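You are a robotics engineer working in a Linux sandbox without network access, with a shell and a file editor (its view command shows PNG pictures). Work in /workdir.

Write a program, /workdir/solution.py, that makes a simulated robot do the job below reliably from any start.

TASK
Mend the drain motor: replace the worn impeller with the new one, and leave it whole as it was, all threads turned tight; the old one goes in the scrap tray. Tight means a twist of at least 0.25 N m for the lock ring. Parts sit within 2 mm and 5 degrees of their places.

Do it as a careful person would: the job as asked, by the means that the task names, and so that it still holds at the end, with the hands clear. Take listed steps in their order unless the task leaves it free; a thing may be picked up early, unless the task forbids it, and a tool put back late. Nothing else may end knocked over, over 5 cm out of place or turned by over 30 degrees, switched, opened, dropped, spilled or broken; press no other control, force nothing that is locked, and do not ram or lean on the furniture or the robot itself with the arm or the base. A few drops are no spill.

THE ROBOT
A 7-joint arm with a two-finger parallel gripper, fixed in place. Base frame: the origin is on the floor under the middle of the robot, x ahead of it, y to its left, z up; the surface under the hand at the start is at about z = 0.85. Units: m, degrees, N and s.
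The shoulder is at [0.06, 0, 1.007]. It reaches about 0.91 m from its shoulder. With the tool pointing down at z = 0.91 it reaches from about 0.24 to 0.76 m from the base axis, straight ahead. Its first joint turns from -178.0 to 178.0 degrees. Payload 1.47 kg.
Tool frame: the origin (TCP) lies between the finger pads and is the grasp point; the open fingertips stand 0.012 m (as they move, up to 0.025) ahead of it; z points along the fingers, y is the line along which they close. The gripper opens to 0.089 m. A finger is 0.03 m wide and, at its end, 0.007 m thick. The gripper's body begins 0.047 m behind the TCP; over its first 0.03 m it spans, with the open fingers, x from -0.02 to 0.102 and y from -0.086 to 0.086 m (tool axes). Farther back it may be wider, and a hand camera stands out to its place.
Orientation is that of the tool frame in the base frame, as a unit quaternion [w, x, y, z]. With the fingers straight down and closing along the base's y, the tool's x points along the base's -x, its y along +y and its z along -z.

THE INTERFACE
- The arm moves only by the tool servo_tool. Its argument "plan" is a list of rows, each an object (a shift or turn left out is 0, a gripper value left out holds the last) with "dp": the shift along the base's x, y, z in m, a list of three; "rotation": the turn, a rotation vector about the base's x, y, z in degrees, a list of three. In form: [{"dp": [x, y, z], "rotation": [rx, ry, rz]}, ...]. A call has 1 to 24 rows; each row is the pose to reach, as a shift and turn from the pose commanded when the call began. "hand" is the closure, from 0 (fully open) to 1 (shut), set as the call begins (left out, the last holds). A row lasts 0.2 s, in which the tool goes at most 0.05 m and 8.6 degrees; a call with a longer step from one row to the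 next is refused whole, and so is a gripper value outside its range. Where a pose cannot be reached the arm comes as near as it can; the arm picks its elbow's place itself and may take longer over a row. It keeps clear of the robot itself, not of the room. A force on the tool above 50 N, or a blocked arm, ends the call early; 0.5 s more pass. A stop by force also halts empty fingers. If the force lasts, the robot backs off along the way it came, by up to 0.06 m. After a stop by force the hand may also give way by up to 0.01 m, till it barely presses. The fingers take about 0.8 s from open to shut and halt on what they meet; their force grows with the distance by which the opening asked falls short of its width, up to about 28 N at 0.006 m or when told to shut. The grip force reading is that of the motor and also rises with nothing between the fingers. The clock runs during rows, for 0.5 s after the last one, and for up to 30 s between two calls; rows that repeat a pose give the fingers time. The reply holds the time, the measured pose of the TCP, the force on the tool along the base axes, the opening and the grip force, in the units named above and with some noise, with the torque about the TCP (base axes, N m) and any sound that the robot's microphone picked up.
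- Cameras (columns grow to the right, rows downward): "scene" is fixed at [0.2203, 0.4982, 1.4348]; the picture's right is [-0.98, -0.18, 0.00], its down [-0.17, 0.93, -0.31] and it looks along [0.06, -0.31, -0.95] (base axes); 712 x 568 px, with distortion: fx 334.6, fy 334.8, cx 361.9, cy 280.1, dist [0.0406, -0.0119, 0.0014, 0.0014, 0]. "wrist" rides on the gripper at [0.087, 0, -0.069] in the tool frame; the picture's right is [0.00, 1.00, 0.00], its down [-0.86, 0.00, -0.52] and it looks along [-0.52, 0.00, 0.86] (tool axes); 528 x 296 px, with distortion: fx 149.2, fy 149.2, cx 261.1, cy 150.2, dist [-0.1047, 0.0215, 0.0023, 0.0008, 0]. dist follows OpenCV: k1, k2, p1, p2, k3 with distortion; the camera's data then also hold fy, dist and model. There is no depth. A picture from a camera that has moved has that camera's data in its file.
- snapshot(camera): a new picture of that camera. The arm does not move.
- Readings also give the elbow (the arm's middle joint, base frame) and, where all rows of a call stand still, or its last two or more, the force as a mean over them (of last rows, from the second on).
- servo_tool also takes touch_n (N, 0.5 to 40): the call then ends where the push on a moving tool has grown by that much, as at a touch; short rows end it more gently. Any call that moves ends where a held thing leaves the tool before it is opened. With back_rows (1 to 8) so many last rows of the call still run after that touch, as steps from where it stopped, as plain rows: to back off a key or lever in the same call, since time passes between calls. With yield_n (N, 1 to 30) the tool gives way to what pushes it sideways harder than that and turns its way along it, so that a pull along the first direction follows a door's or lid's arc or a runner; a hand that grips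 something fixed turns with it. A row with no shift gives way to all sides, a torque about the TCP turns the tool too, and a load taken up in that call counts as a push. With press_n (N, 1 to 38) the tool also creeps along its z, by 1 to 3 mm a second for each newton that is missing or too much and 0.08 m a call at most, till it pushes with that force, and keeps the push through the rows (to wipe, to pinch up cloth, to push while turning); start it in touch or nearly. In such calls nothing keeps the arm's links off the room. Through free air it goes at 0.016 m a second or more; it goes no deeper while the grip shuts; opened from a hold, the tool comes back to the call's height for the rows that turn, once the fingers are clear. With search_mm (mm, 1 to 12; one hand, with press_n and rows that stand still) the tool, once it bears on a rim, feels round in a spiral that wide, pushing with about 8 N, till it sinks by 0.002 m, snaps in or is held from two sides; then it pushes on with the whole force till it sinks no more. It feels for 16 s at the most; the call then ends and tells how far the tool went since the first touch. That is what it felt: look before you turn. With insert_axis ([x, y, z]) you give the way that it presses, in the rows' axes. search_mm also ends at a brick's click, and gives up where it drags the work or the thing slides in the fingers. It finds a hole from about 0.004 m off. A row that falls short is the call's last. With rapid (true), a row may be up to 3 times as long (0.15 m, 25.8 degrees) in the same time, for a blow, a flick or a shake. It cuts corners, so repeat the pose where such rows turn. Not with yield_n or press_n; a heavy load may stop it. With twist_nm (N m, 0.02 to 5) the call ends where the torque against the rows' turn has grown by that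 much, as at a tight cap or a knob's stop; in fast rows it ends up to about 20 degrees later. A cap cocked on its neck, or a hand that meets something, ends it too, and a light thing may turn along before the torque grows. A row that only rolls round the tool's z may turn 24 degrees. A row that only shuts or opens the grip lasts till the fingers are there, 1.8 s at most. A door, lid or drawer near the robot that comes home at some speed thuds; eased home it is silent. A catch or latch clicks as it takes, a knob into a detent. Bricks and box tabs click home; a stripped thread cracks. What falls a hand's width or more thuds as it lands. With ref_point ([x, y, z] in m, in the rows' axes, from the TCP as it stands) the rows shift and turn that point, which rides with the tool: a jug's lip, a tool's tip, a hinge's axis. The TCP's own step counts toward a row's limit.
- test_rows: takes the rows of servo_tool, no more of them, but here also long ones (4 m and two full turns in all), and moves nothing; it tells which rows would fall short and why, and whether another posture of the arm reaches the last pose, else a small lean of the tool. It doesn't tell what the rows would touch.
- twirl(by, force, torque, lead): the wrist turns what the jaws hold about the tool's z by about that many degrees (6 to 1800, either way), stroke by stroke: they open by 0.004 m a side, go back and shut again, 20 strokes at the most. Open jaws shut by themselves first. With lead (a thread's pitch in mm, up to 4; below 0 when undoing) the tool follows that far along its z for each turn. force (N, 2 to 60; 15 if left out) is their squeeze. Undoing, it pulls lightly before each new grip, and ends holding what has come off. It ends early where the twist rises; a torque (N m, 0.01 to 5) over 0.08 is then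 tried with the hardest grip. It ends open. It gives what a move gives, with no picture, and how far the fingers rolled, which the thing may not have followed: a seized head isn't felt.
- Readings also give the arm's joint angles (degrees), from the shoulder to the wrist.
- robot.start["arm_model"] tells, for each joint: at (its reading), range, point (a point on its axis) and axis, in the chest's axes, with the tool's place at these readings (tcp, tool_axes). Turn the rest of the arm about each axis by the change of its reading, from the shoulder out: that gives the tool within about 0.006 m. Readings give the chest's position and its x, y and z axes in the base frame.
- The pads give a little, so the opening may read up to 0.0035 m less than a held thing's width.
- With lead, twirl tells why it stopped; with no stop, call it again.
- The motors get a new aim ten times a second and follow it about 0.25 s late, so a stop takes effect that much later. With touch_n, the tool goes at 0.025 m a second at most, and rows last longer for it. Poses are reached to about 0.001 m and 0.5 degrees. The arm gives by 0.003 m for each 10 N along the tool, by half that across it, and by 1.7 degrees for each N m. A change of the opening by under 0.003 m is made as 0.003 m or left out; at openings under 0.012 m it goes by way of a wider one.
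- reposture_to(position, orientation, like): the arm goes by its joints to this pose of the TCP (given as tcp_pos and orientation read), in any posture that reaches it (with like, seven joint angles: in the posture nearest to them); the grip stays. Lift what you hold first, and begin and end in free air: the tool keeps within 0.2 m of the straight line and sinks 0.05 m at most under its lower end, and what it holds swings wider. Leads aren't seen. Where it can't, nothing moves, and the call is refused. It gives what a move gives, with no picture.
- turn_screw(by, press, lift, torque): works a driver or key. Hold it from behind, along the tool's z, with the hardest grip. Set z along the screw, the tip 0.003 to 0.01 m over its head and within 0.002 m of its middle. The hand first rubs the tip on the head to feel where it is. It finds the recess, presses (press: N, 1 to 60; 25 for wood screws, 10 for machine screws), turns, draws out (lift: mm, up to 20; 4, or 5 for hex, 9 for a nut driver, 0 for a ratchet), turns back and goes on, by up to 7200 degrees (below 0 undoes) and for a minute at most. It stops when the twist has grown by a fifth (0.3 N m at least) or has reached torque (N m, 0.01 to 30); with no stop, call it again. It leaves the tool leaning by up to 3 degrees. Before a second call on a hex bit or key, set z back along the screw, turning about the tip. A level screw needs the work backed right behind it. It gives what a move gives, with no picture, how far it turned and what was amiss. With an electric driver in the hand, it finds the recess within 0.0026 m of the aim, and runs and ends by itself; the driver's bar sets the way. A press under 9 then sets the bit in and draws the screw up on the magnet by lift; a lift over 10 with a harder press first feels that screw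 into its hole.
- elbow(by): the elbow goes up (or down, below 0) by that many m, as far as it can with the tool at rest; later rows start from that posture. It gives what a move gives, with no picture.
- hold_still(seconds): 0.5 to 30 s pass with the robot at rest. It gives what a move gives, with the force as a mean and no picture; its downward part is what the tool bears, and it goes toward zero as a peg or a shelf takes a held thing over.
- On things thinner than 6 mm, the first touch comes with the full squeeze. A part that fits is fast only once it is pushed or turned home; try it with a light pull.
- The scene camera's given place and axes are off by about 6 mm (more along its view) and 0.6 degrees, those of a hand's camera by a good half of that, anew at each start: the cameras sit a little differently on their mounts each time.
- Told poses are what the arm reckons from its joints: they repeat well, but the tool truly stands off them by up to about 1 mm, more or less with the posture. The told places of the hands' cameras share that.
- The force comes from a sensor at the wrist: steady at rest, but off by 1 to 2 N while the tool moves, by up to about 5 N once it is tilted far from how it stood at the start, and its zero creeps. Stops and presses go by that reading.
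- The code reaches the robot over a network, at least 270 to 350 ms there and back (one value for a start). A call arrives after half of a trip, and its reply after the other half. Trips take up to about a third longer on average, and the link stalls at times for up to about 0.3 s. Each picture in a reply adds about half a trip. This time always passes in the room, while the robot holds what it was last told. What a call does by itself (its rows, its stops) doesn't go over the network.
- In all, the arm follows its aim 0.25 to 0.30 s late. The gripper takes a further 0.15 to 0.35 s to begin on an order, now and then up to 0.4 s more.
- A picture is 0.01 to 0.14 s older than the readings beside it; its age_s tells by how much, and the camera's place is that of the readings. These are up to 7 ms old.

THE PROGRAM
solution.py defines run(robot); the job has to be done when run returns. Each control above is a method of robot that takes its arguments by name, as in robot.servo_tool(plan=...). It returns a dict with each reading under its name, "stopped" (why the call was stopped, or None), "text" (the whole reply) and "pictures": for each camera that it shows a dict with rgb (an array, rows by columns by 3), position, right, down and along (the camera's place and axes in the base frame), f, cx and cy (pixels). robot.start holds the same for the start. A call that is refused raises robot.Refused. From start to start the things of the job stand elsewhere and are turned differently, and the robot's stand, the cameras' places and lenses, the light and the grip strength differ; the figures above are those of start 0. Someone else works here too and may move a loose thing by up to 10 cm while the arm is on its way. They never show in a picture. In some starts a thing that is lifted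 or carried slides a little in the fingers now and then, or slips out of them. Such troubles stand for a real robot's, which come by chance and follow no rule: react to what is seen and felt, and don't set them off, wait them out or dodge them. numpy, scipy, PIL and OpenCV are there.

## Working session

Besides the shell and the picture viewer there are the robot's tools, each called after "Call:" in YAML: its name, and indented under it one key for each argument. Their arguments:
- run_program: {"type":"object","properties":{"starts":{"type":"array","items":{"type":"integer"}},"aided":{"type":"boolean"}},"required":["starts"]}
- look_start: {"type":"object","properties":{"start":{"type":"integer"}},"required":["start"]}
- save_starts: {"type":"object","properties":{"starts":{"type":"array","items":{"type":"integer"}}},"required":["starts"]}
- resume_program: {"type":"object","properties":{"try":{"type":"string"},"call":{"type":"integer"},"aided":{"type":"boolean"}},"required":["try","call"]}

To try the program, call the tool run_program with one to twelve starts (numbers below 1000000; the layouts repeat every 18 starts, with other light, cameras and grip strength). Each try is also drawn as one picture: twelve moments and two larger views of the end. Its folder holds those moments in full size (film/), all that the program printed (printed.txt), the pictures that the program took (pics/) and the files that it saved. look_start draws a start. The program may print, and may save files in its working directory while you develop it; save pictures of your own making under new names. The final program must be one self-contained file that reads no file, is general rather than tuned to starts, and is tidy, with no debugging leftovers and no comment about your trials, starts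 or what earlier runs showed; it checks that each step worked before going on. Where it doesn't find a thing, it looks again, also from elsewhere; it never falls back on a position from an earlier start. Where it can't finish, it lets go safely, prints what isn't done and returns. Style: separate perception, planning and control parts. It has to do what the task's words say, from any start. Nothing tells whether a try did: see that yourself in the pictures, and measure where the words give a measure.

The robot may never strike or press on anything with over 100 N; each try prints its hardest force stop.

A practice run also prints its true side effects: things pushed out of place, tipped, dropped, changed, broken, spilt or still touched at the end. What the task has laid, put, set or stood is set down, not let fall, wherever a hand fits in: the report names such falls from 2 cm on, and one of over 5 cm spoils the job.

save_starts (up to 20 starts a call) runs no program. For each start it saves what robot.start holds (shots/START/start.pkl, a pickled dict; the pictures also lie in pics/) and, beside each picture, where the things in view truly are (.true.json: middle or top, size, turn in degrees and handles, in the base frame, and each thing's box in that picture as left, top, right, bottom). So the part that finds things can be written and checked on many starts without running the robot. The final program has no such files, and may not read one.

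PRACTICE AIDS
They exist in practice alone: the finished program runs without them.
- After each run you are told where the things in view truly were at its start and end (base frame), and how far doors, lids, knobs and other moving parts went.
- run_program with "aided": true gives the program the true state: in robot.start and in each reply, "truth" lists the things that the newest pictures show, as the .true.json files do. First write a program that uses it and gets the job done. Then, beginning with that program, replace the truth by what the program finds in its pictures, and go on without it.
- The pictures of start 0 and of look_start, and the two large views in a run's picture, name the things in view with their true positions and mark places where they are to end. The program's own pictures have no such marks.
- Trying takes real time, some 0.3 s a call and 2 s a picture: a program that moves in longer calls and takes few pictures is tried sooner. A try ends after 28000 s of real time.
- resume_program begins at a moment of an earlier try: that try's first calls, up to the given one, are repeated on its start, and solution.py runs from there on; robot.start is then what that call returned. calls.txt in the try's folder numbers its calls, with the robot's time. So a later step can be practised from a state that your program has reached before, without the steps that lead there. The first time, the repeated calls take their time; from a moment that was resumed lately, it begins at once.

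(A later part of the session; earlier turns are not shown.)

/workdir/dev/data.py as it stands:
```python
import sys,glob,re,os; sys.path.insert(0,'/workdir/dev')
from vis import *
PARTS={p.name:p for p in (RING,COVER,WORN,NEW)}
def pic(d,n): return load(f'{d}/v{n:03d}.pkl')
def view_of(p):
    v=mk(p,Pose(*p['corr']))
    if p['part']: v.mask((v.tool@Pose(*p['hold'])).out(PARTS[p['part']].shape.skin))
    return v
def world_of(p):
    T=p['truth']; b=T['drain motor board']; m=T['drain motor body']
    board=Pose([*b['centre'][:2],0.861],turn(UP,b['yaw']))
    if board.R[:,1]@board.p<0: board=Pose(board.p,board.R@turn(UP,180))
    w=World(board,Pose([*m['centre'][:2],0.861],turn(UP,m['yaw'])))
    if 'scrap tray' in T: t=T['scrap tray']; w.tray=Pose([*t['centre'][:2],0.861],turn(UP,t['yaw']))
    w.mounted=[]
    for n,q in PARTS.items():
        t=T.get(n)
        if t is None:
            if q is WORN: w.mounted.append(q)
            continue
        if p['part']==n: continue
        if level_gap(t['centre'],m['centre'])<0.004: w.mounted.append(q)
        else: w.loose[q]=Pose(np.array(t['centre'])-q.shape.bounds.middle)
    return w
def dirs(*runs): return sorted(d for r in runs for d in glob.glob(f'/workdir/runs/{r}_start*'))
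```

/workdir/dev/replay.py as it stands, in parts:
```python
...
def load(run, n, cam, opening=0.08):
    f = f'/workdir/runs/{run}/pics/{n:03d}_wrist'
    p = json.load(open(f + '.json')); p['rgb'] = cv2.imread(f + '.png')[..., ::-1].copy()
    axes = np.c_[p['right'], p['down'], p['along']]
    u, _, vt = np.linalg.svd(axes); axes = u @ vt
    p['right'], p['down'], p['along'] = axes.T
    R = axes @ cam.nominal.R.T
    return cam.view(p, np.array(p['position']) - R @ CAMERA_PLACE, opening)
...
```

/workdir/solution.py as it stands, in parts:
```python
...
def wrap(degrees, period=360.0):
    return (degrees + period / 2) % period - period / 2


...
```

Call:
run_program:
  starts: [1006,1007,1008,1009,1010,1011,2002,2003,2004,2005,2006,2007]

```text
start 1006: the program ran to its end; ended at 639 s after 253 calls; force stops 0; side effects: none; picture: runs/035_start1006/film.png
truly, at the start (base frame, m): drain motor body middle [0.399, 0.344, 0.901], turned -49.0 degrees; new impeller middle [0.526, 0.219, 0.876], turned 27.0 degrees; pump cover middle [0.399, 0.344, 0.952], turned -49.0 degrees; lock ring middle [0.399, 0.344, 0.935], turned -49.0 degrees; scrap top [0.612, 0.156, 0.865], turned -41.0 degrees; scrap tray middle [0.612, 0.156, 0.872], turned -41.0 degrees
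truly, at the end (base frame, m): drain motor body middle [0.399, 0.344, 0.901], turned -49.0 degrees; pump cover middle [0.4, 0.344, 0.952], turned -52.0 degrees; lock ring middle [0.399, 0.344, 0.935], turned 0.0 degrees; worn impeller middle [0.613, 0.154, 0.88], turned -42.0 degrees; scrap top [0.612, 0.156, 0.865], turned -41.0 degrees; drain motor board middle [0.436, 0.307, 0.855], turned -41.0 degrees; leaflet middle [0.506, 0.578, 0.997], turned -45.0 degrees; scrap tray middle [0.612, 0.156, 0.872], turned -41.0 degrees; laundry brush middle [0.198, 0.594, 0.871], turned -35.0 degrees
truly, parts that move: press ram slides from 0 (shut) to 52 (open) mm: -0 at the start, -0 to -0 on the way, -0 at the end; button press lever turns from 0 (shut) to 45 (open) degrees: -0 at the start, -0 to -0 on the way, -0 at the end; ultrasonic timer turns from 0 (shut) to 270 (open) degrees: 0 at the start, 0 to 0 on the way, 0 at the end; printer switch turns from 0 (shut) to 50 (open) degrees: -0 at the start, -0 to -0 on the way, -0 at the end
The drain motor is mended.

start 1007: the program ran to its end; ended at 644 s after 257 calls; force stops 0; side effects: none; picture: runs/035_start1007/film.png
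truly, at the start (base frame, m): drain motor body middle [0.369, 0.35, 0.901], turned -49.0 degrees; new impeller middle [0.455, 0.277, 0.876], turned 70.0 degrees; pump cover middle [0.369, 0.35, 0.952], turned -49.0 degrees; lock ring middle [0.369, 0.35, 0.935], turned -49.0 degrees; scrap top [0.487, 0.168, 0.865], turned 49.0 degrees; scrap tray middle [0.487, 0.168, 0.872], turned 49.0 degrees; drain motor board middle [0.35, 0.364, 0.855], turned -45.0 degrees
truly, at the end (base frame, m): drain motor body middle [0.368, 0.351, 0.901], turned -49.0 degrees; pump cover middle [0.368, 0.351, 0.952], turned -48.0 degrees; lock ring middle [0.368, 0.351, 0.935], turned -2.0 degrees; worn impeller middle [0.486, 0.172, 0.88], turned -45.0 degrees; scrap top [0.487, 0.168, 0.865], turned 49.0 degrees; drain motor board middle [0.35, 0.365, 0.855], turned -45.0 degrees; leaflet middle [0.365, 0.578, 0.997], turned -45.0 degrees; scrap tray middle [0.487, 0.168, 0.872], turned 49.0 degrees; button press lever middle [0.632, 0.419, 1.142], turned to -0.0 degrees (shut 0.0, open 45.0); press ram middle [0.615, 0.446, 0.998], slid to -0.0 (shut 0.0, open 0.052)
truly, parts that move: button press lever turns from 0 (shut) to 45 (open) degrees: -0 at the start, -0 to -0 on the way, -0 at the end; press ram slides from 0 (shut) to 52 (open) mm: -0 at the start, -0 to -0 on the way, -0 at the end; ultrasonic timer turns from 0 (shut) to 270 (open) degrees: 0 at the start, 0 to 0 on the way, 0 at the end
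The drain motor is mended.

start 1008: the program ran to its end; ended at 670 s after 263 calls; force stops 0; side effects: none; picture: runs/035_start1008/film.png
truly, at the start (base frame, m): drain motor body middle [0.419, 0.479, 0.901], turned -62.0 degrees; new impeller middle [0.454, 0.347, 0.876], turned -135.0 degrees; pump cover middle [0.419, 0.479, 0.952], turned -62.0 degrees; lock ring middle [0.419, 0.479, 0.935], turned -62.0 degrees; worn impeller middle [0.419, 0.479, 0.938], turned -62.0 degrees; scrap top [0.576, 0.341, 0.865], turned -44.0 degrees; drain motor board middle [0.409, 0.502, 0.855], turned -44.0 degrees; laundry brush middle [0.127, 0.735, 0.871], turned -35.0 degrees; leaflet middle [0.436, 0.719, 0.997], turned -45.0 degrees
truly, at the end (base frame, m): drain motor body middle [0.419, 0.479, 0.901], turned -63.0 degrees; new impeller middle [0.419, 0.48, 0.938], turned -121.0 degrees; pump cover middle [0.419, 0.48, 0.952], turned -65.0 degrees; lock ring middle [0.419, 0.479, 0.935], turned -12.0 degrees; worn impeller middle [0.572, 0.344, 0.88], turned -69.0 degrees; scrap top [0.576, 0.342, 0.865], turned -44.0 degrees; drain motor board middle [0.409, 0.502, 0.855], turned -44.0 degrees; scrap tray middle [0.576, 0.342, 0.872], turned -44.0 degrees
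truly, parts that move: press ram slides from 0 (shut) to 52 (open) mm: -0 at the start, -0 to -0 on the way, -0 at the end; button press lever turns from 0 (shut) to 45 (open) degrees: -0 at the start, -0 to -0 on the way, -0 at the end; ultrasonic timer turns from 0 (shut) to 270 (open) degrees: 0 at the start, 0 to 0 on the way, 0 at the end
The drain motor is mended.

start 1009: the program ran to its end; ended at 675 s after 268 calls; force stops 0; side effects: none; picture: runs/035_start1009/film.png
truly, at the start (base frame, m): drain motor body middle [0.423, 0.233, 0.901], turned -44.0 degrees; new impeller middle [0.357, 0.333, 0.876], turned 161.0 degrees; pump cover middle [0.423, 0.233, 0.952], turned -44.0 degrees; lock ring middle [0.423, 0.233, 0.935], turned -44.0 degrees; scrap top [0.573, 0.124, 0.865], turned -45.0 degrees; drain motor board middle [0.408, 0.287, 0.855], turned -45.0 degrees; scrap tray middle [0.573, 0.124, 0.872], turned -45.0 degrees
truly, at the end (base frame, m): drain motor body middle [0.424, 0.234, 0.901], turned -44.0 degrees; pump cover middle [0.424, 0.234, 0.952], turned -42.0 degrees; lock ring middle [0.424, 0.234, 0.935], turned 10.0 degrees; worn impeller middle [0.575, 0.122, 0.88], turned -54.0 degrees; scrap top [0.573, 0.124, 0.865], turned -45.0 degrees; drain motor board middle [0.408, 0.287, 0.855], turned -45.0 degrees; scrap tray middle [0.573, 0.124, 0.872], turned -45.0 degrees; leaflet middle [0.436, 0.507, 0.997], turned -45.0 degrees; button press lever middle [0.703, 0.348, 1.142], turned to -0.0 degrees (shut 0.0, open 45.0); press ram middle [0.686, 0.375, 0.998], slid to -0.0 (shut 0.0, open 0.052); sealer arm middle [0.48, 0.586, 1.021], turned to -28.0 degrees (shut -28.0, open 0.0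)
truly, parts that move: button press lever turns from 0 (shut) to 45 (open) degrees: -0 at the start, -0 to -0 on the way, -0 at the end; press ram slides from 0 (shut) to 52 (open) mm: -0 at the start, -0 to -0 on the way, -0 at the end; sealer arm turns from -28 (shut) to 0 (open) degrees: -28 at the start, -28 to -28 on the way, -28 at the end; ultrasonic timer turns from 0 (shut) to 270 (open) degrees: 0 at the start, 0 to 0 on the way, 0 at the end; print key slides from 0 (shut) to 3 (open) mm: -0 at the start, -0 to -0 on the way, -0 at the end
The drain motor is mended.

start 1010: the program ran to its end; ended at 669 s after 277 calls; force stops 0; side effects: none; picture: runs/035_start1010/film.png
truly, at the start (base frame, m): drain motor body middle [0.28, 0.425, 0.901], turned -31.0 degrees; new impeller middle [0.303, 0.26, 0.872], turned -83.0 degrees; pump cover middle [0.28, 0.425, 0.952], turned -31.0 degrees; lock ring middle [0.28, 0.425, 0.935], turned -31.0 degrees; scrap top [0.523, 0.284, 0.865], turned 174.0 degrees; scrap tray middle [0.523, 0.284, 0.872], turned 174.0 degrees; drain motor board middle [0.35, 0.364, 0.855], turned -45.0 degrees; button press lever middle [0.632, 0.419, 1.142], turned to -0.0 degrees (shut 0.0, open 45.0)
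truly, at the end (base frame, m): drain motor body middle [0.28, 0.426, 0.901], turned -31.0 degrees; pump cover middle [0.281, 0.427, 0.952], turned -35.0 degrees; lock ring middle [0.28, 0.426, 0.935], turned 16.0 degrees; worn impeller middle [0.524, 0.263, 0.88], turned -24.0 degrees; scrap top [0.523, 0.285, 0.865], turned 173.0 degrees; drain motor board middle [0.35, 0.365, 0.855], turned -45.0 degrees; leaflet middle [0.365, 0.578, 0.997], turned -45.0 degrees; sealer arm middle [0.41, 0.657, 1.021], turned to -28.0 degrees (shut -28.0, open 0.0); scrap tray middle [0.523, 0.285, 0.872], turned 173.0 degrees; laundry brush middle [0.056, 0.594, 0.871], turned -35.0 degrees; button press lever middle [0.632, 0.419, 1.142], turned to -0.0 degrees (shut 0.0, open 45.0); press ram middle [0.615, 0.446, 0.998], slid to -0.0 (shut 0.0, open 0.052)
truly, parts that move: button press lever turns from 0 (shut) to 45 (open) degrees: -0 at the start, -0 to -0 on the way, -0 at the end; sealer arm turns from -28 (shut) to 0 (open) degrees: -28 at the start, -28 to -28 on the way, -28 at the end; press ram slides from 0 (shut) to 52 (open) mm: -0 at the start, -0 to -0 on the way, -0 at the end; print key slides from 0 (shut) to 3 (open) mm: -0 at the start, -0 to -0 on the way, -0 at the end; ultrasonic timer turns from 0 (shut) to 270 (open) degrees: 0 at the start, 0 to 0 on the way, 0 at the end; printer switch turns from 0 (shut) to 50 (open) degrees: -0 at the start, -0 to -0 on the way, -0 at the end
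The drain motor is mended.

start 1011: the program ran to its end; ended at 648 s after 257 calls; force stops 0; side effects: none; picture: runs/035_start1011/film.png
truly, at the start (base frame, m): drain motor body middle [0.347, 0.47, 0.901], turned -48.0 degrees; new impeller middle [0.266, 0.388, 0.876], turned 3.0 degrees; pump cover middle [0.347, 0.47, 0.952], turned -48.0 degrees; lock ring middle [0.347, 0.47, 0.935], turned -48.0 degrees; scrap top [0.514, 0.271, 0.865], turned -45.0 degrees; drain motor board middle [0.35, 0.435, 0.855], turned -45.0 degrees; leaflet middle [0.365, 0.648, 0.997], turned -45.0 degrees; sealer arm middle [0.41, 0.727, 1.021], turned to -28.0 degrees (shut -28.0, open 0.0); laundry brush middle [0.056, 0.665, 0.871], turned -35.0 degrees; button press lever middle [0.632, 0.489, 1.142], turned to -0.0 degrees (shut 0.0, open 45.0); sealer heat dial middle [0.446, 0.644, 0.886], turned to 0.0 degrees (shut 0.0, open 240.0); scrap tray middle [0.514, 0.271, 0.872], turned -45.0 degrees
truly, at the end (base frame, m): drain motor body middle [0.348, 0.47, 0.901], turned -48.0 degrees; pump cover middle [0.348, 0.47, 0.952], turned -46.0 degrees; lock ring middle [0.348, 0.47, 0.935], turned 10.0 degrees; worn impeller middle [0.511, 0.274, 0.88], turned -49.0 degrees; scrap top [0.514, 0.271, 0.865], turned -45.0 degrees; drain motor board middle [0.35, 0.435, 0.855], turned -45.0 degrees; scrap tray middle [0.514, 0.271, 0.872], turned -45.0 degrees; leaflet middle [0.365, 0.648, 0.997], turned -45.0 degrees; button press lever middle [0.632, 0.489, 1.142], turned to -0.0 degrees (shut 0.0, open 45.0); press ram middle [0.615, 0.516, 0.998], slid to -0.0 (shut 0.0, open 0.052); sealer heat dial middle [0.446, 0.644, 0.886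], turned to 0.0 degrees (shut 0.0, open 240.0); sealer arm middle [0.41, 0.727, 1.021], turned to -28.0 degrees (shut -28.0, open 0.0)
truly, parts that move: sealer arm turns from -28 (shut) to 0 (open) degrees: -28 at the start, -28 to -28 on the way, -28 at the end; button press lever turns from 0 (shut) to 45 (open) degrees: -0 at the start, -0 to -0 on the way, -0 at the end; sealer heat dial turns from 0 (shut) to 240 (open) degrees: 0 at the start, 0 to 0 on the way, 0 at the end; press ram slides from 0 (shut) to 52 (open) mm: -0 at the start, -0 to -0 on the way, -0 at the end; ultrasonic timer turns from 0 (shut) to 270 (open) degrees: 0 at the start, 0 to 0 on the way, 0 at the end; till key 1 slides from 0 (shut) to 3 (open) mm: -0 at the start, -0 to -0 on the way, -0 at the end
The drain motor is mended.

start 2002: the program ran to its end; ended at 664 s after 257 calls; force stops 0; side effects: none; picture: runs/035_start2002/film.png
truly, at the start (base frame, m): drain motor body middle [0.4, 0.369, 0.901], turned -53.0 degrees; new impeller middle [0.512, 0.133, 0.876], turned -90.0 degrees; pump cover middle [0.4, 0.369, 0.952], turned -53.0 degrees; lock ring middle [0.4, 0.369, 0.935], turned -53.0 degrees; scrap top [0.612, 0.258, 0.865], turned -39.0 degrees; laundry brush middle [0.162, 0.559, 0.871], turned -35.0 degrees; leaflet middle [0.471, 0.542, 0.997], turned -45.0 degrees; sealer arm middle [0.516, 0.621, 1.021], turned to -28.0 degrees (shut -28.0, open 0.0); drain motor board middle [0.443, 0.326, 0.855], turned -43.0 degrees; laundry soap bar middle [0.042, 0.679, 0.867], turned -30.0 degrees; print key middle [0.346, 0.799, 0.957], slid to -0.0 (shut 0.0, open 0.003); printer switch middle [0.306, 0.844, 0.965], turned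 to -0.0 degrees (shut 0.0, open 50.0)
truly, at the end (base frame, m): drain motor body middle [0.4, 0.37, 0.901], turned -53.0 degrees; pump cover middle [0.401, 0.37, 0.952], turned -51.0 degrees; lock ring middle [0.4, 0.37, 0.935], turned 4.0 degrees; worn impeller middle [0.6, 0.239, 0.88], turned -29.0 degrees; scrap top [0.613, 0.258, 0.865], turned -39.0 degrees; drain motor board middle [0.443, 0.326, 0.855], turned -43.0 degrees; leaflet middle [0.471, 0.542, 0.997], turned -45.0 degrees; scrap tray middle [0.613, 0.258, 0.872], turned -39.0 degrees; laundry brush middle [0.162, 0.559, 0.871], turned -35.0 degrees; sealer arm middle [0.516, 0.621, 1.021], turned to -28.0 degrees (shut -28.0, open 0.0); button press lever middle [0.738, 0.383, 1.142], turned to -0.0 degrees (shut 0.0, open 45.0); press ram middle [0.721, 0.41, 0.998], slid to -0.0 (shut 0.0, open 0.052)
truly, parts that move: sealer arm turns from -28 (shut) to 0 (open) degrees: -28 at the start, -28 to -28 on the way, -28 at the end; print key slides from 0 (shut) to 3 (open) mm: -0 at the start, -0 to -0 on the way, -0 at the end; printer switch turns from 0 (shut) to 50 (open) degrees: -0 at the start, -0 to -0 on the way, -0 at the end; button press lever turns from 0 (shut) to 45 (open) degrees: -0 at the start, -0 to -0 on the way, -0 at the end; press ram slides from 0 (shut) to 52 (open) mm: -0 at the start, -0 to -0 on the way, -0 at the end; ultrasonic timer turns from 0 (shut) to 270 (open) degrees: 0 at the start, 0 to 0 on the way, 0 at the end; laundry scale tare button slides from 0 (shut) to 2 (open) mm: -0 at the start, -0 to -0 on the way, -0 at the end
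The drain motor is mended.

start 2003: the program ran to its end; ended at 659 s after 263 calls; force stops 0; side effects: none; picture: runs/035_start2003/film.png
truly, at the start (base frame, m): drain motor body middle [0.381, 0.421, 0.901], turned -35.0 degrees; new impeller middle [0.433, 0.296, 0.876], turned -89.0 degrees; pump cover middle [0.381, 0.421, 0.952], turned -35.0 degrees; lock ring middle [0.381, 0.421, 0.935], turned -35.0 degrees; worn impeller middle [0.381, 0.421, 0.938], turned -35.0 degrees; scrap top [0.505, 0.193, 0.865], turned -100.0 degrees; scrap tray middle [0.505, 0.193, 0.872], turned -100.0 degrees; drain motor board middle [0.385, 0.4, 0.855], turned -45.0 degrees; button blank middle [0.7, 0.021, 0.859], turned -45.0 degrees; button press lever middle [0.668, 0.454, 1.142], turned to -0.0 degrees (shut 0.0, open 45.0)
truly, at the end (base frame, m): drain motor body middle [0.381, 0.422, 0.901], turned -35.0 degrees; new impeller middle [0.381, 0.422, 0.938], turned -95.0 degrees; pump cover middle [0.381, 0.422, 0.952], turned -38.0 degrees; lock ring middle [0.381, 0.422, 0.935], turned 2.0 degrees; worn impeller middle [0.506, 0.193, 0.88], turned -40.0 degrees; scrap top [0.505, 0.193, 0.865], turned -100.0 degrees; drain motor board middle [0.385, 0.4, 0.855], turned -45.0 degrees; scrap tray middle [0.505, 0.193, 0.872], turned -100.0 degrees; leaflet middle [0.4, 0.613, 0.997], turned -45.0 degrees; button press lever middle [0.668, 0.454, 1.142], turned to -0.0 degrees (shut 0.0, open 45.0); press ram middle [0.65, 0.481, 0.998], slid to -0.0 (shut 0.0, open 0.052)
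truly, parts that move: button press lever turns from 0 (shut) to 45 (open) degrees: -0 at the start, -0 to -0 on the way, -0 at the end; press ram slides from 0 (shut) to 52 (open) mm: -0 at the start, -0 to -0 on the way, -0 at the end; ultrasonic timer turns from 0 (shut) to 270 (open) degrees: 0 at the start, 0 to 0 on the way, 0 at the end; laundry scale tare button slides from 0 (shut) to 2 (open) mm: -0 at the start, -0 to -0 on the way, -0 at the end
The drain motor is mended.

start 2004: the program ran to its end; ended at 666 s after 254 calls; force stops 0; side effects: none; picture: runs/035_start2004/film.png
truly, at the start (base frame, m): drain motor body middle [0.382, 0.377, 0.901], turned -66.0 degrees; new impeller middle [0.472, 0.286, 0.876], turned 59.0 degrees; pump cover middle [0.382, 0.377, 0.952], turned -66.0 degrees; lock ring middle [0.382, 0.377, 0.935], turned -66.0 degrees; scrap top [0.534, 0.23, 0.865], turned -47.0 degrees; drain motor board middle [0.374, 0.398, 0.855], turned -47.0 degrees; leaflet middle [0.436, 0.648, 0.997], turned -45.0 degrees; laundry brush middle [0.127, 0.665, 0.871], turned -35.0 degrees
truly, at the end (base frame, m): drain motor body middle [0.382, 0.378, 0.901], turned -66.0 degrees; pump cover middle [0.382, 0.379, 0.952], turned -67.0 degrees; lock ring middle [0.382, 0.378, 0.935], turned -13.0 degrees; worn impeller middle [0.531, 0.232, 0.88], turned -70.0 degrees; scrap top [0.534, 0.23, 0.865], turned -47.0 degrees; drain motor board middle [0.375, 0.399, 0.855], turned -47.0 degrees; scrap tray middle [0.534, 0.23, 0.872], turned -47.0 degrees; leaflet middle [0.436, 0.648, 0.997], turned -45.0 degrees; button press lever middle [0.703, 0.489, 1.142], turned to -0.0 degrees (shut 0.0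, open 45.0)
truly, parts that move: button press lever turns from 0 (shut) to 45 (open) degrees: -0 at the start, -0 to -0 on the way, -0 at the end; press ram slides from 0 (shut) to 52 (open) mm: -0 at the start, -0 to -0 on the way, -0 at the end; ultrasonic timer turns from 0 (shut) to 270 (open) degrees: 0 at the start, 0 to 0 on the way, 0 at the end; till key 1 slides from 0 (shut) to 3 (open) mm: -0 at the start, -0 to -0 on the way, -0 at the end
The drain motor is mended.

start 2005: the program ran to its end; ended at 673 s after 259 calls; force stops 0; side effects: none; picture: runs/035_start2005/film.png
truly, at the start (base frame, m): drain motor body middle [0.319, 0.45, 0.901], turned -35.0 degrees; new impeller middle [0.367, 0.27, 0.876], turned -3.0 degrees; pump cover middle [0.319, 0.45, 0.952], turned -35.0 degrees; lock ring middle [0.319, 0.45, 0.935], turned -35.0 degrees; worn impeller middle [0.319, 0.45, 0.938], turned -35.0 degrees; scrap top [0.48, 0.217, 0.865], turned 144.0 degrees; laundry brush middle [0.092, 0.629, 0.871], turned -35.0 degrees; leaflet middle [0.4, 0.613, 0.997], turned -45.0 degrees; drain motor board middle [0.358, 0.386, 0.855], turned -46.0 degrees
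truly, at the end (base frame, m): drain motor body middle [0.319, 0.45, 0.901], turned -35.0 degrees; new impeller middle [0.319, 0.451, 0.938], turned 27.0 degrees; pump cover middle [0.319, 0.451, 0.952], turned -33.0 degrees; lock ring middle [0.319, 0.45, 0.935], turned -19.0 degrees; worn impeller middle [0.483, 0.216, 0.88], turned -31.0 degrees; scrap top [0.48, 0.217, 0.865], turned 144.0 degrees; drain motor board middle [0.358, 0.386, 0.855], turned -46.0 degrees; leaflet middle [0.4, 0.613, 0.997], turned -45.0 degrees; scrap tray middle [0.48, 0.217, 0.872], turned 144.0 degrees; laundry brush middle [0.092, 0.629, 0.871], turned -35.0 degrees; button press lever middle [0.668, 0.454, 1.142], turned to -0.0 degrees (shut 0.0, open 45.0)
truly, parts that move: button press lever turns from 0 (shut) to 45 (open) degrees: -0 at the start, -0 to -0 on the way, -0 at the end; ultrasonic timer turns from 0 (shut) to 270 (open) degrees: 0 at the start, 0 to 0 on the way, 0 at the end; printer switch turns from 0 (shut) to 50 (open) degrees: -0 at the start, -0 to -0 on the way, -0 at the end; laundry scale tare button slides from 0 (shut) to 2 (open) mm: -0 at the start, -0 to -0 on the way, -0 at the end; press ram slides from 0 (shut) to 52 (open) mm: -0 at the start, -0 to -0 on the way, -0 at the end; print key slides from 0 (shut) to 3 (open) mm: -0 at the start, -0 to -0 on the way, -0 at the end
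The drain motor is mended.

start 2006: the program ran to its end; ended at 696 s after 264 calls; force stops 0; side effects: none; picture: runs/035_start2006/film.png
truly, at the start (base frame, m): drain motor body middle [0.411, 0.403, 0.901], turned -50.0 degrees; new impeller middle [0.554, 0.355, 0.876], turned 15.0 degrees; pump cover middle [0.411, 0.403, 0.952], turned -50.0 degrees; lock ring middle [0.411, 0.403, 0.935], turned -50.0 degrees; scrap top [0.561, 0.254, 0.865], turned -46.0 degrees; drain motor board middle [0.401, 0.422, 0.855], turned -46.0 degrees; scrap tray middle [0.561, 0.254, 0.872], turned -46.0 degrees; leaflet middle [0.436, 0.648, 0.997], turned -45.0 degrees; button press lever middle [0.703, 0.489, 1.142], turned to -0.0 degrees (shut 0.0, open 45.0); press ram middle [0.686, 0.516, 0.998], slid to -0.0 (shut 0.0, open 0.052)
truly, at the end (base frame, m): drain motor body middle [0.411, 0.404, 0.901], turned -50.0 degrees; pump cover middle [0.412, 0.405, 0.952], turned -49.0 degrees; lock ring middle [0.411, 0.404, 0.935], turned 0.0 degrees; worn impeller middle [0.563, 0.252, 0.88], turned -47.0 degrees; scrap top [0.561, 0.254, 0.865], turned -46.0 degrees; drain motor board middle [0.401, 0.422, 0.855], turned -46.0 degrees; scrap tray middle [0.561, 0.254, 0.872], turned -46.0 degrees; leaflet middle [0.436, 0.648, 0.997], turned -45.0 degrees; button press lever middle [0.703, 0.489, 1.142], turned to -0.0 degrees (shut 0.0, open 45.0)
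truly, parts that move: button press lever turns from 0 (shut) to 45 (open) degrees: -0 at the start, -0 to -0 on the way, -0 at the end; press ram slides from 0 (shut) to 52 (open) mm: -0 at the start, -0 to -0 on the way, -0 at the end; ultrasonic timer turns from 0 (shut) to 270 (open) degrees: 0 at the start, 0 to 0 on the way, 0 at the end
The drain motor is mended.

start 2007: the program ran to its end; ended at 702 s after 280 calls; force stops 0; side effects: none; picture: runs/035_start2007/film.png
truly, at the start (base frame, m): drain motor body middle [0.324, 0.372, 0.901], turned -59.0 degrees; new impeller middle [0.289, 0.496, 0.876], turned -131.0 degrees; pump cover middle [0.324, 0.372, 0.952], turned -59.0 degrees; lock ring middle [0.324, 0.372, 0.935], turned -59.0 degrees; scrap top [0.479, 0.235, 0.865], turned -45.0 degrees; button press lever middle [0.597, 0.454, 1.142], turned to -0.0 degrees (shut 0.0, open 45.0); leaflet middle [0.33, 0.613, 0.997], turned -45.0 degrees; drain motor board middle [0.315, 0.4, 0.855], turned -45.0 degrees; press ram middle [0.58, 0.481, 0.998], slid to -0.0 (shut 0.0, open 0.052); scrap tray middle [0.479, 0.235, 0.872], turned -45.0 degrees
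truly, at the end (base frame, m): drain motor body middle [0.324, 0.372, 0.901], turned -60.0 degrees; pump cover middle [0.325, 0.372, 0.952], turned -60.0 degrees; lock ring middle [0.324, 0.372, 0.935], turned -7.0 degrees; worn impeller middle [0.48, 0.233, 0.88], turned -49.0 degrees; scrap top [0.479, 0.236, 0.865], turned -45.0 degrees; drain motor board middle [0.315, 0.4, 0.855], turned -45.0 degrees; scrap tray middle [0.479, 0.236, 0.872], turned -45.0 degrees; leaflet middle [0.33, 0.613, 0.997], turned -45.0 degrees; button press lever middle [0.597, 0.454, 1.142], turned to -0.0 degrees (shut 0.0, open 45.0); press ram middle [0.58, 0.481, 0.998], slid to -0.0 (shut 0.0, open 0.052)
truly, parts that move: button press lever turns from 0 (shut) to 45 (open) degrees: -0 at the start, -0 to -0 on the way, -0 at the end; press ram slides from 0 (shut) to 52 (open) mm: -0 at the start, -0 to -0 on the way, -0 at the end; ultrasonic timer turns from 0 (shut) to 270 (open) degrees: 0 at the start, 0 to 0 on the way, 0 at the end; till key 1 slides from 0 (shut) to 3 (open) mm: -0 at the start, -0 to -0 on the way, -0 at the end; till key 2 slides from 0 (shut) to 3 (open) mm: -0 at the start, -0 to -0 on the way, -0 at the end
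Setback: the new impeller has slid in the fingers.
The drain motor is mended.
```

```bash
cd /workdir && cp solution.py dev/final_0725.py && for d in runs/033_start3{86,92,83,89,95} runs/032_start367 runs/031_start357; do echo "$(basename $d): $(grep tighten $d/log.txt | awk '{printf "%s/%s ", $2,$3*1000}')"; done; python - <<'E'
import sys; sys.path.insert(0,'/workdir/dev')
from data import *
for d in dirs('029','031','033'):
    fs=sorted(glob.glob(d+'/v*.pkl')); T=load(fs[-1])['truth']; T0=load(fs[3])['truth']
    tq=[l.split()[1] for l in open(d+'/log.txt') if 'tighten' in l and l.startswith('   t')]
    print(d[14:],round(wrap(T['lock ring']['yaw']-T['drain motor body']['yaw'])),T['lock ring']['foot_top_z'],T0['lock ring']['foot_top_z'],T['pump cover']['foot_top_z'],T['pump cover']['tilt'],len(tq),tq[-1])
E
tail -22 runs/035_start2005/calls.txt | cut -c1-150
```

```text
033_start386: 0.22/55.7 0.28/55.7 0.42/55.7 
033_start392: 0.24/55.7 0.29/55.7 0.42/55.7 
033_start383: 0.19/54.9 0.14/54.2 0.08/53.9 0.25/53.9 0.3/53.9 0.42/53.6 
033_start389: 0.24/53.7 0.34/53.7 0.51/53.7 
033_start395: 0.09/54.2 0.11/53.9 0.28/53.9 0.38/53.9 0.51/53.6 
032_start367: 0.27/55.5 0.26/55.5 0.33/55.5 0.54/55.5 
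031_start357: 0.21/55.2 0.26/55.2 0.41/55.2 
029_start300 42 [0.927, 0.944] [0.927, 0.944] [0.931, 0.974] 0 3 0.4
029_start301 38 [0.927, 0.944] [0.927, 0.944] [0.931, 0.974] 0 5 0.51
029_start302 47 [0.927, 0.944] [0.927, 0.944] [0.931, 0.974] 0 3 0.49
029_start303 59 [0.927, 0.944] [0.927, 0.944] [0.931, 0.974] 0 4 0.43
029_start304 49 [0.927, 0.944] [0.927, 0.944] [0.931, 0.974] 0 3 0.41
029_start305 52 [0.927, 0.944] [0.927, 0.944] [0.931, 0.974] 0 3 0.47
029_start306 54 [0.927, 0.944] [0.927, 0.944] [0.931, 0.974] 0 3 0.42
029_start307 59 [0.927, 0.944] [0.927, 0.944] [0.931, 0.974] 0 5 0.54
029_start308 47 [0.927, 0.944] [0.927, 0.944] [0.931, 0.974] 0 4 0.44
029_start309 61 [0.927, 0.944] [0.927, 0.944] [0.931, 0.974] 0 3 0.41
029_start310 58 [0.927, 0.944] [0.927, 0.944] [0.931, 0.974] 0 2 0.43
029_start311 52 [0.927, 0.944] [0.927, 0.944] [0.931, 0.974] 0 4 0.54
031_start342 44 [0.927, 0.944] [0.927, 0.944] [0.931, 0.974] 0 4 0.5
031_start345 55 [0.927, 0.944] [0.927, 0.944] [0.931, 0.974] 0 6 0.52
031_start348 49 [0.927, 0.944] [0.927, 0.944] [0.931, 0.974] 0 2 0.4
031_start351 54 [0.927, 0.944] [0.927, 0.944] [0.931, 0.974] 0 4 0.42
031_start354 44 [0.927, 0.944] [0.927, 0.944] [0.931, 0.974] 0 3 0.43
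031_start357 61 [0.927, 0.944] [0.927, 0.944] [0.931, 0.974] 0 3 0.41
033_start380 48 [0.927, 0.944] [0.927, 0.944] [0.931, 0.974] 0 3 0.43
033_start383 36 [0.927, 0.944] [0.927, 0.944] [0.931, 0.974] 0 6 0.42
033_start386 11 [0.927, 0.944] [0.927, 0.944] [0.931, 0.974] 0 3 0.42
033_start389 46 [0.927, 0.944] [0.927, 0.944] [0.931, 0.974] 0 3 0.51
033_start392 2 [0.927, 0.944] [0.927, 0.944] [0.931, 0.974] 0 3 0.42
033_start395 48 [0.927, 0.944] [0.927, 0.944] [0.931, 0.974] 0 5 0.51
238 620.4 s servo_tool
239 621.9 s servo_tool
240 623.4 s servo_tool
241 625.0 s servo_tool
242 626.5 s servo_tool
243 628.0 s servo_tool
244 630.1 s servo_tool
245 632.0 s servo_tool
246 633.6 s servo_tool
247 635.5 s servo_tool
248 637.4 s servo_tool
249 637.8 s snapshot
250 642.1 s servo_tool
251 642.5 s snapshot
252 647.7 s servo_tool
253 648.1 s snapshot
254 652.4 s servo_tool
255 652.8 s snapshot
256 665.3 s servo_tool
257 667.2 s servo_tool
258 671.7 s servo_tool
259 673.3 s reposture_to
```

```bash
cd /workdir && cmp solution.py dev/final_0725.py && echo same && wc -l solution.py && python -c "import ast;ast.parse(open('solution.py').read());print('parses')" && grep -nE "open\(|pickle|truth|imwrite|imread|np\.load|np\.save" solution.py; ls -d */ | head -30; ls tries 2>/dev/null | tail -14
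```

```text
same
1842 solution.py
parses
dev/
pics/
runs/
shots/
src/
start0/
tmp/
```

```bash
cd /workdir && ls runs | tail -14; ls runs/035_start1006; tail -5 runs/035_start1006/calls.txt; cat runs/035_start1006/printed.txt | tail -30; sed -n 1,40p solution.py
```

```text
034_start410
034_start411
035_start1006
035_start1007
035_start1008
035_start1009
035_start1010
035_start1011
035_start2002
035_start2003
035_start2004
035_start2005
035_start2006
035_start2007
calls.txt
film
film.png
pics
printed.txt
solution.py
249 616.9 s snapshot
250 629.5 s servo_tool
251 631.5 s servo_tool
252 636.6 s servo_tool
253 638.5 s reposture_to
The drain motor is mended.
"""Replaces the worn impeller of a drain motor.

The file has five parts: geometry (poses and the shapes of things), perception (finding
those shapes in pictures), planning (where the hand fits), control (moving and feeling)
and the job itself. Lengths are in metres and angles in degrees unless a name says otherwise.
"""
import itertools

import cv2
import numpy as np
from scipy.optimize import least_squares
from scipy.spatial.transform import Rotation

# ======================================================================================
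# Geometry
# ======================================================================================

MM = 0.001
UP = np.array([0.0, 0.0, 1.0])


def unit(v):
    v = np.asarray(v, float)
    return v / np.maximum(np.linalg.norm(v, axis=-1, keepdims=True), 1e-12)


def heading(degrees):
    """The level unit vector that points that way."""
    return np.array([np.cos(np.radians(degrees)), np.sin(np.radians(degrees)), 0.0])


def bearing(v):
    return float(np.degrees(np.arctan2(v[1], v[0])))


def wrap(degrees, period=360.0):
    return (degrees + period / 2) % period - period / 2


def turn(axis, degrees):
```

View /workdir/runs/035_start2007/film.png

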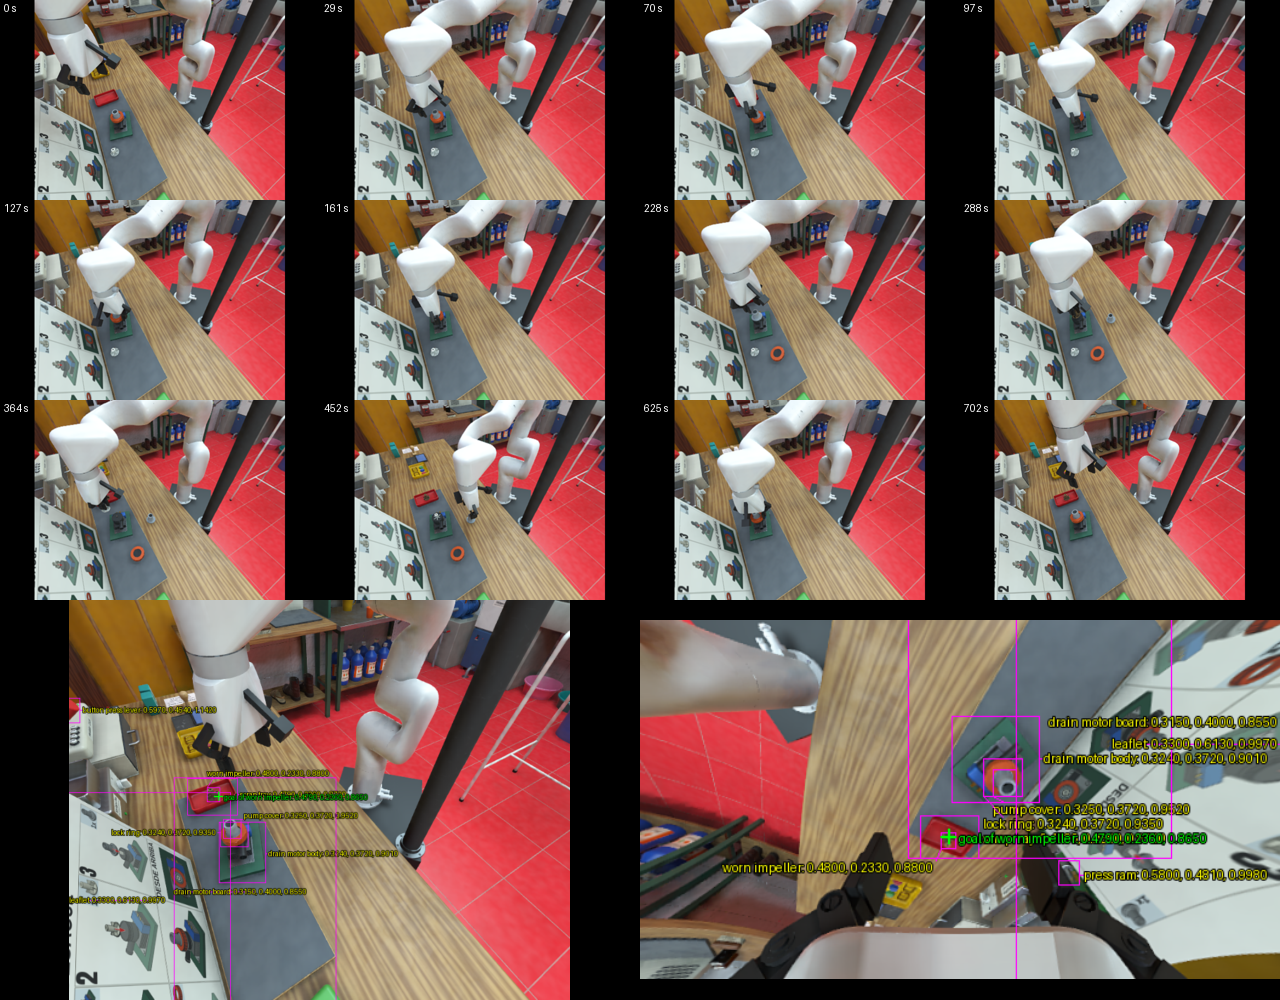

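```bash
cd /workdir && for d in runs/035_*; do echo "$d: $(cat $d/printed.txt | tr '\n' '|')"; cmp $d/solution.py solution.py; done; grep -n "def " solution.py | sed -n 1,200p
```

```text
runs/035_start1006: The drain motor is mended.|
runs/035_start1007: The drain motor is mended.|
runs/035_start1008: The drain motor is mended.|
runs/035_start1009: The drain motor is mended.|
runs/035_start1010: The drain motor is mended.|
runs/035_start1011: The drain motor is mended.|
runs/035_start2002: The drain motor is mended.|
runs/035_start2003: The drain motor is mended.|
runs/035_start2004: The drain motor is mended.|
runs/035_start2005: The drain motor is mended.|
runs/035_start2006: The drain motor is mended.|
runs/035_start2007: Setback: the new impeller has slid in the fingers.|The drain motor is mended.|
22:def unit(v):
27:def heading(degrees):
32:def bearing(v):
36:def wrap(degrees, period=360.0):
40:def turn(axis, degrees):
44:def angle_between(a, b):
48:def swing(a, b):
56:def level_gap(a, b):
60:def at_height(point, z):
67:    def __init__(self, p, R=None):
71:    def __matmul__(self, other):
74:    def inverse(self):
77:    def out(self, points):
80:    def into(self, points):
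83:    def shifted(self, by):
86:    def spun(self, degrees):
89:    def spun_like(self, other):
92:    def stood_at(self, z):
95:    def halfway_to(self, other):
99:    def angle_to(self, other):
103:    def axis(self):
107:    def tilt(self):
115:    def __init__(self, section, lift=0.0):
127:    def contains(self, points):
133:    def distance(self, points):
141:    def skin(self, spacing):
146:    def edges(self, eye, spacing):
180:    def __init__(self, low, high):
185:    def contains(self, points):
188:    def edges(self, eye, spacing):
202:    def distance(self, points):
206:    def skin(self, spacing):
213:def hidden_by(solid, points, eye):
231:    def __init__(self, solids, rough=()):
236:    def edges(self, pose, eye, spacing):
245:    def resting(self, R, floor):
285:    def __init__(self, width, heights):
294:    def __init__(self, name, colour, section, seat, period, tilts, grips, rough=()):
303:    def grip(self, pitch=0):
307:def attitudes(tilts, step=20):
324:def head_shape(parts):
331:def motor_shape(parts):
336:def finger_reach(opening):
342:def hand_boxes(opening):
380:    def __init__(self, picture, camera):
390:    def _tones(self):
397:    def _grain(self):
405:    def project(self, points, camera=None):
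416:    def sample(image, pixels, method=cv2.INTER_LINEAR):
420:    def mask(self, points):
428:    def shows(self, colour):
434:    def outline(self, shape, pose, spacing=1.5):
442:    def agreement(self, points, normals):
449:    def nearest_edges(self, pixels, normals, reach):
468:def sweep(views, shape, pose, shifts):
481:def match(views, shape, pose):
485:def square(half, step):
491:def slid(views, shape, pose, shifts):
497:def rocked(views, shape, pose):
509:def nudged(pose, step):
515:def fit(views, shape, pose, slack, mount_slack=(0,) * 6, hints=()):
522:    def unpack(x):
527:    def misfit(x, pairs, scale):
550:def chart(views, colours, points):
561:def find_slab(views, slab, colours, ground, centre, half, allowed=None):
584:def find_board(views, centre):
591:def near_board(board, beyond=0.03):
593:    def allowed(points):
599:def find_tray(views, board):
618:def turned_motor(views, motor):
632:def find_motor(views, board, parts):
645:def settle_motor(views, guess, parts):
651:def motor_stands(view, motor, parts, tolerance):
657:def sits(views, part, seat):
665:def colour_share(views, part, pose):
670:def halo(view, part, pose):
677:def candidates(view, part, centre, half, floor, turns):
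701:def ranged(views, shape, pose, eye):
706:def measure(views, part, pose):
712:def stands_out(view, part, pose):
721:def vane_angle(views, pose):
735:def borne(part, pose, floor):
742:def find_part(views, part, guess, floor):
745:    def merit(entry):
772:def has_slid(view, part, hold):
779:def scan(view, part, centre, half, floor, tried):
787:def bare_spots(views, centre, colour):
799:    def __init__(self):
804:    def view(self, picture, tcp, opening):
813:    def calibrate(self, views, shape, pose):
839:def azimuth(point):
843:def tool_down(position, yaw):
848:def lean(tool):
852:def roll(tool):
859:def awkwardness(tool, yaw):
863:def reachable(tool):
872:def line(start, goal, step=0.035, turn_step=7.5):
885:def hand_points(opening):
891:def gripping(part, pitch, spin, depth):
903:    def __init__(self, board, motor):
909:    def bench_height(self):
912:    def seat(self, part):
915:    def pose_of(self, part):
919:    def head_top(self):
923:    def rise(self, part):
927:    def on_axis(self, pose):
931:    def out_of_the_way(self, part):
935:    def floor(self, points):
946:    def under(self, point):
950:    def obstacles(self, skip=()):
966:    def clearance(self, points, skip=()):
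976:    def hop(self, start, goal, body):
996:    def route(self, start, goal, body):
1006:    def accessible(self, tool, body, skip, least):
1012:    def in_sight(self, tool, target):
1020:    def viewpoints(self, target, body, holding):
1037:    def rest(self):
1042:    def circuit(self, body):
1051:    def lookouts(self, near, body):
1062:    def ring_grip(self):
1066:    def stroke(self):
1084:    def best_tool(self, options, body, skip, least):
1097:    def grasp(self, part, yaw):
1115:    def crowding(self, point):
1122:    def escapes(self, part):
1135:    def pushing(self, part, yaw):
1155:    def placing(self, part, hold, places, yaw, period=10):
1166:    def setting_down(self, part, hold, spots, yaw):
1174:    def parking(self, view):
1191:    def tray_spots(self):
1194:    def in_tray(self, pose):
1210:    def __init__(self, part, pose):
1218:    def __init__(self, robot):
1224:    def measured(self):
1229:    def opening(self):
1233:    def grip(self):
1236:    def body(self):
1241:    def call(self, control, **arguments):
1248:    def servo(self, rows, **options):
1259:    def follow(self, path, **options):
1275:    def travel(self, path):
1281:    def move(self, goal, step=0.02):
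1284:    def rise(self, height):
1290:    def back_off(self, distance):
1295:    def feel(self, goal, newtons):
1300:    def feel_for_hole(self):
1303:    def set_opening(self, width):
1307:    def close_on(self, part, grip):
1313:    def twist(self, degrees, pitch, rate, **options):
1322:    def torque(self):
1326:    def unfold(self, goal):
1334:    def picture(self):
1350:    def __init__(self, robot):
1357:    def yaw(self):
1360:    def doubt(self, matter, amiss):
1368:    def look(self, past_part=True):
1374:    def go(self, goal):
1377:    def open_to(self, width):
1382:    def look_round(self, target):
1394:    def overviews(self, near):
1400:    def survey(self):
1416:    def calibrate(self):
1443:    def find_motor_anew(self):
1453:    def measure_motor(self):
1466:    def locate_tray(self, views=()):
1475:    def guesses(self, part):
1491:    def inspect(self, part, guess, looks=2):
1511:    def locate(self, part):
1521:    def push_out(self, part):
1534:    def grip(self, part):
1564:    def take(self, part):
1582:    def let_go(self):
1588:    def set_down(self, tool):
1601:    def park(self):
1618:    def regrip(self, new_roll, height):
1626:    def ring_is_free(self):
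1634:    def unscrew(self):
1651:    def run_down(self):
1670:    def tighten(self):
1685:    def take_stock(self):
1689:    def set_aside(self, part):
1694:    def worn_is_scrapped(self):
1699:    def scrap_worn(self):
1713:    def line_up(self, part):
1732:    def seat_part(self, part):
1751:    def fit_on(self, part):
1770:    def withdraw(self):
1784:    def recover(self, setback):
1794:    def attempt(self, step, *arguments):
1808:    def give_up(self):
1820:    def run(self):
1841:def run(robot):
```

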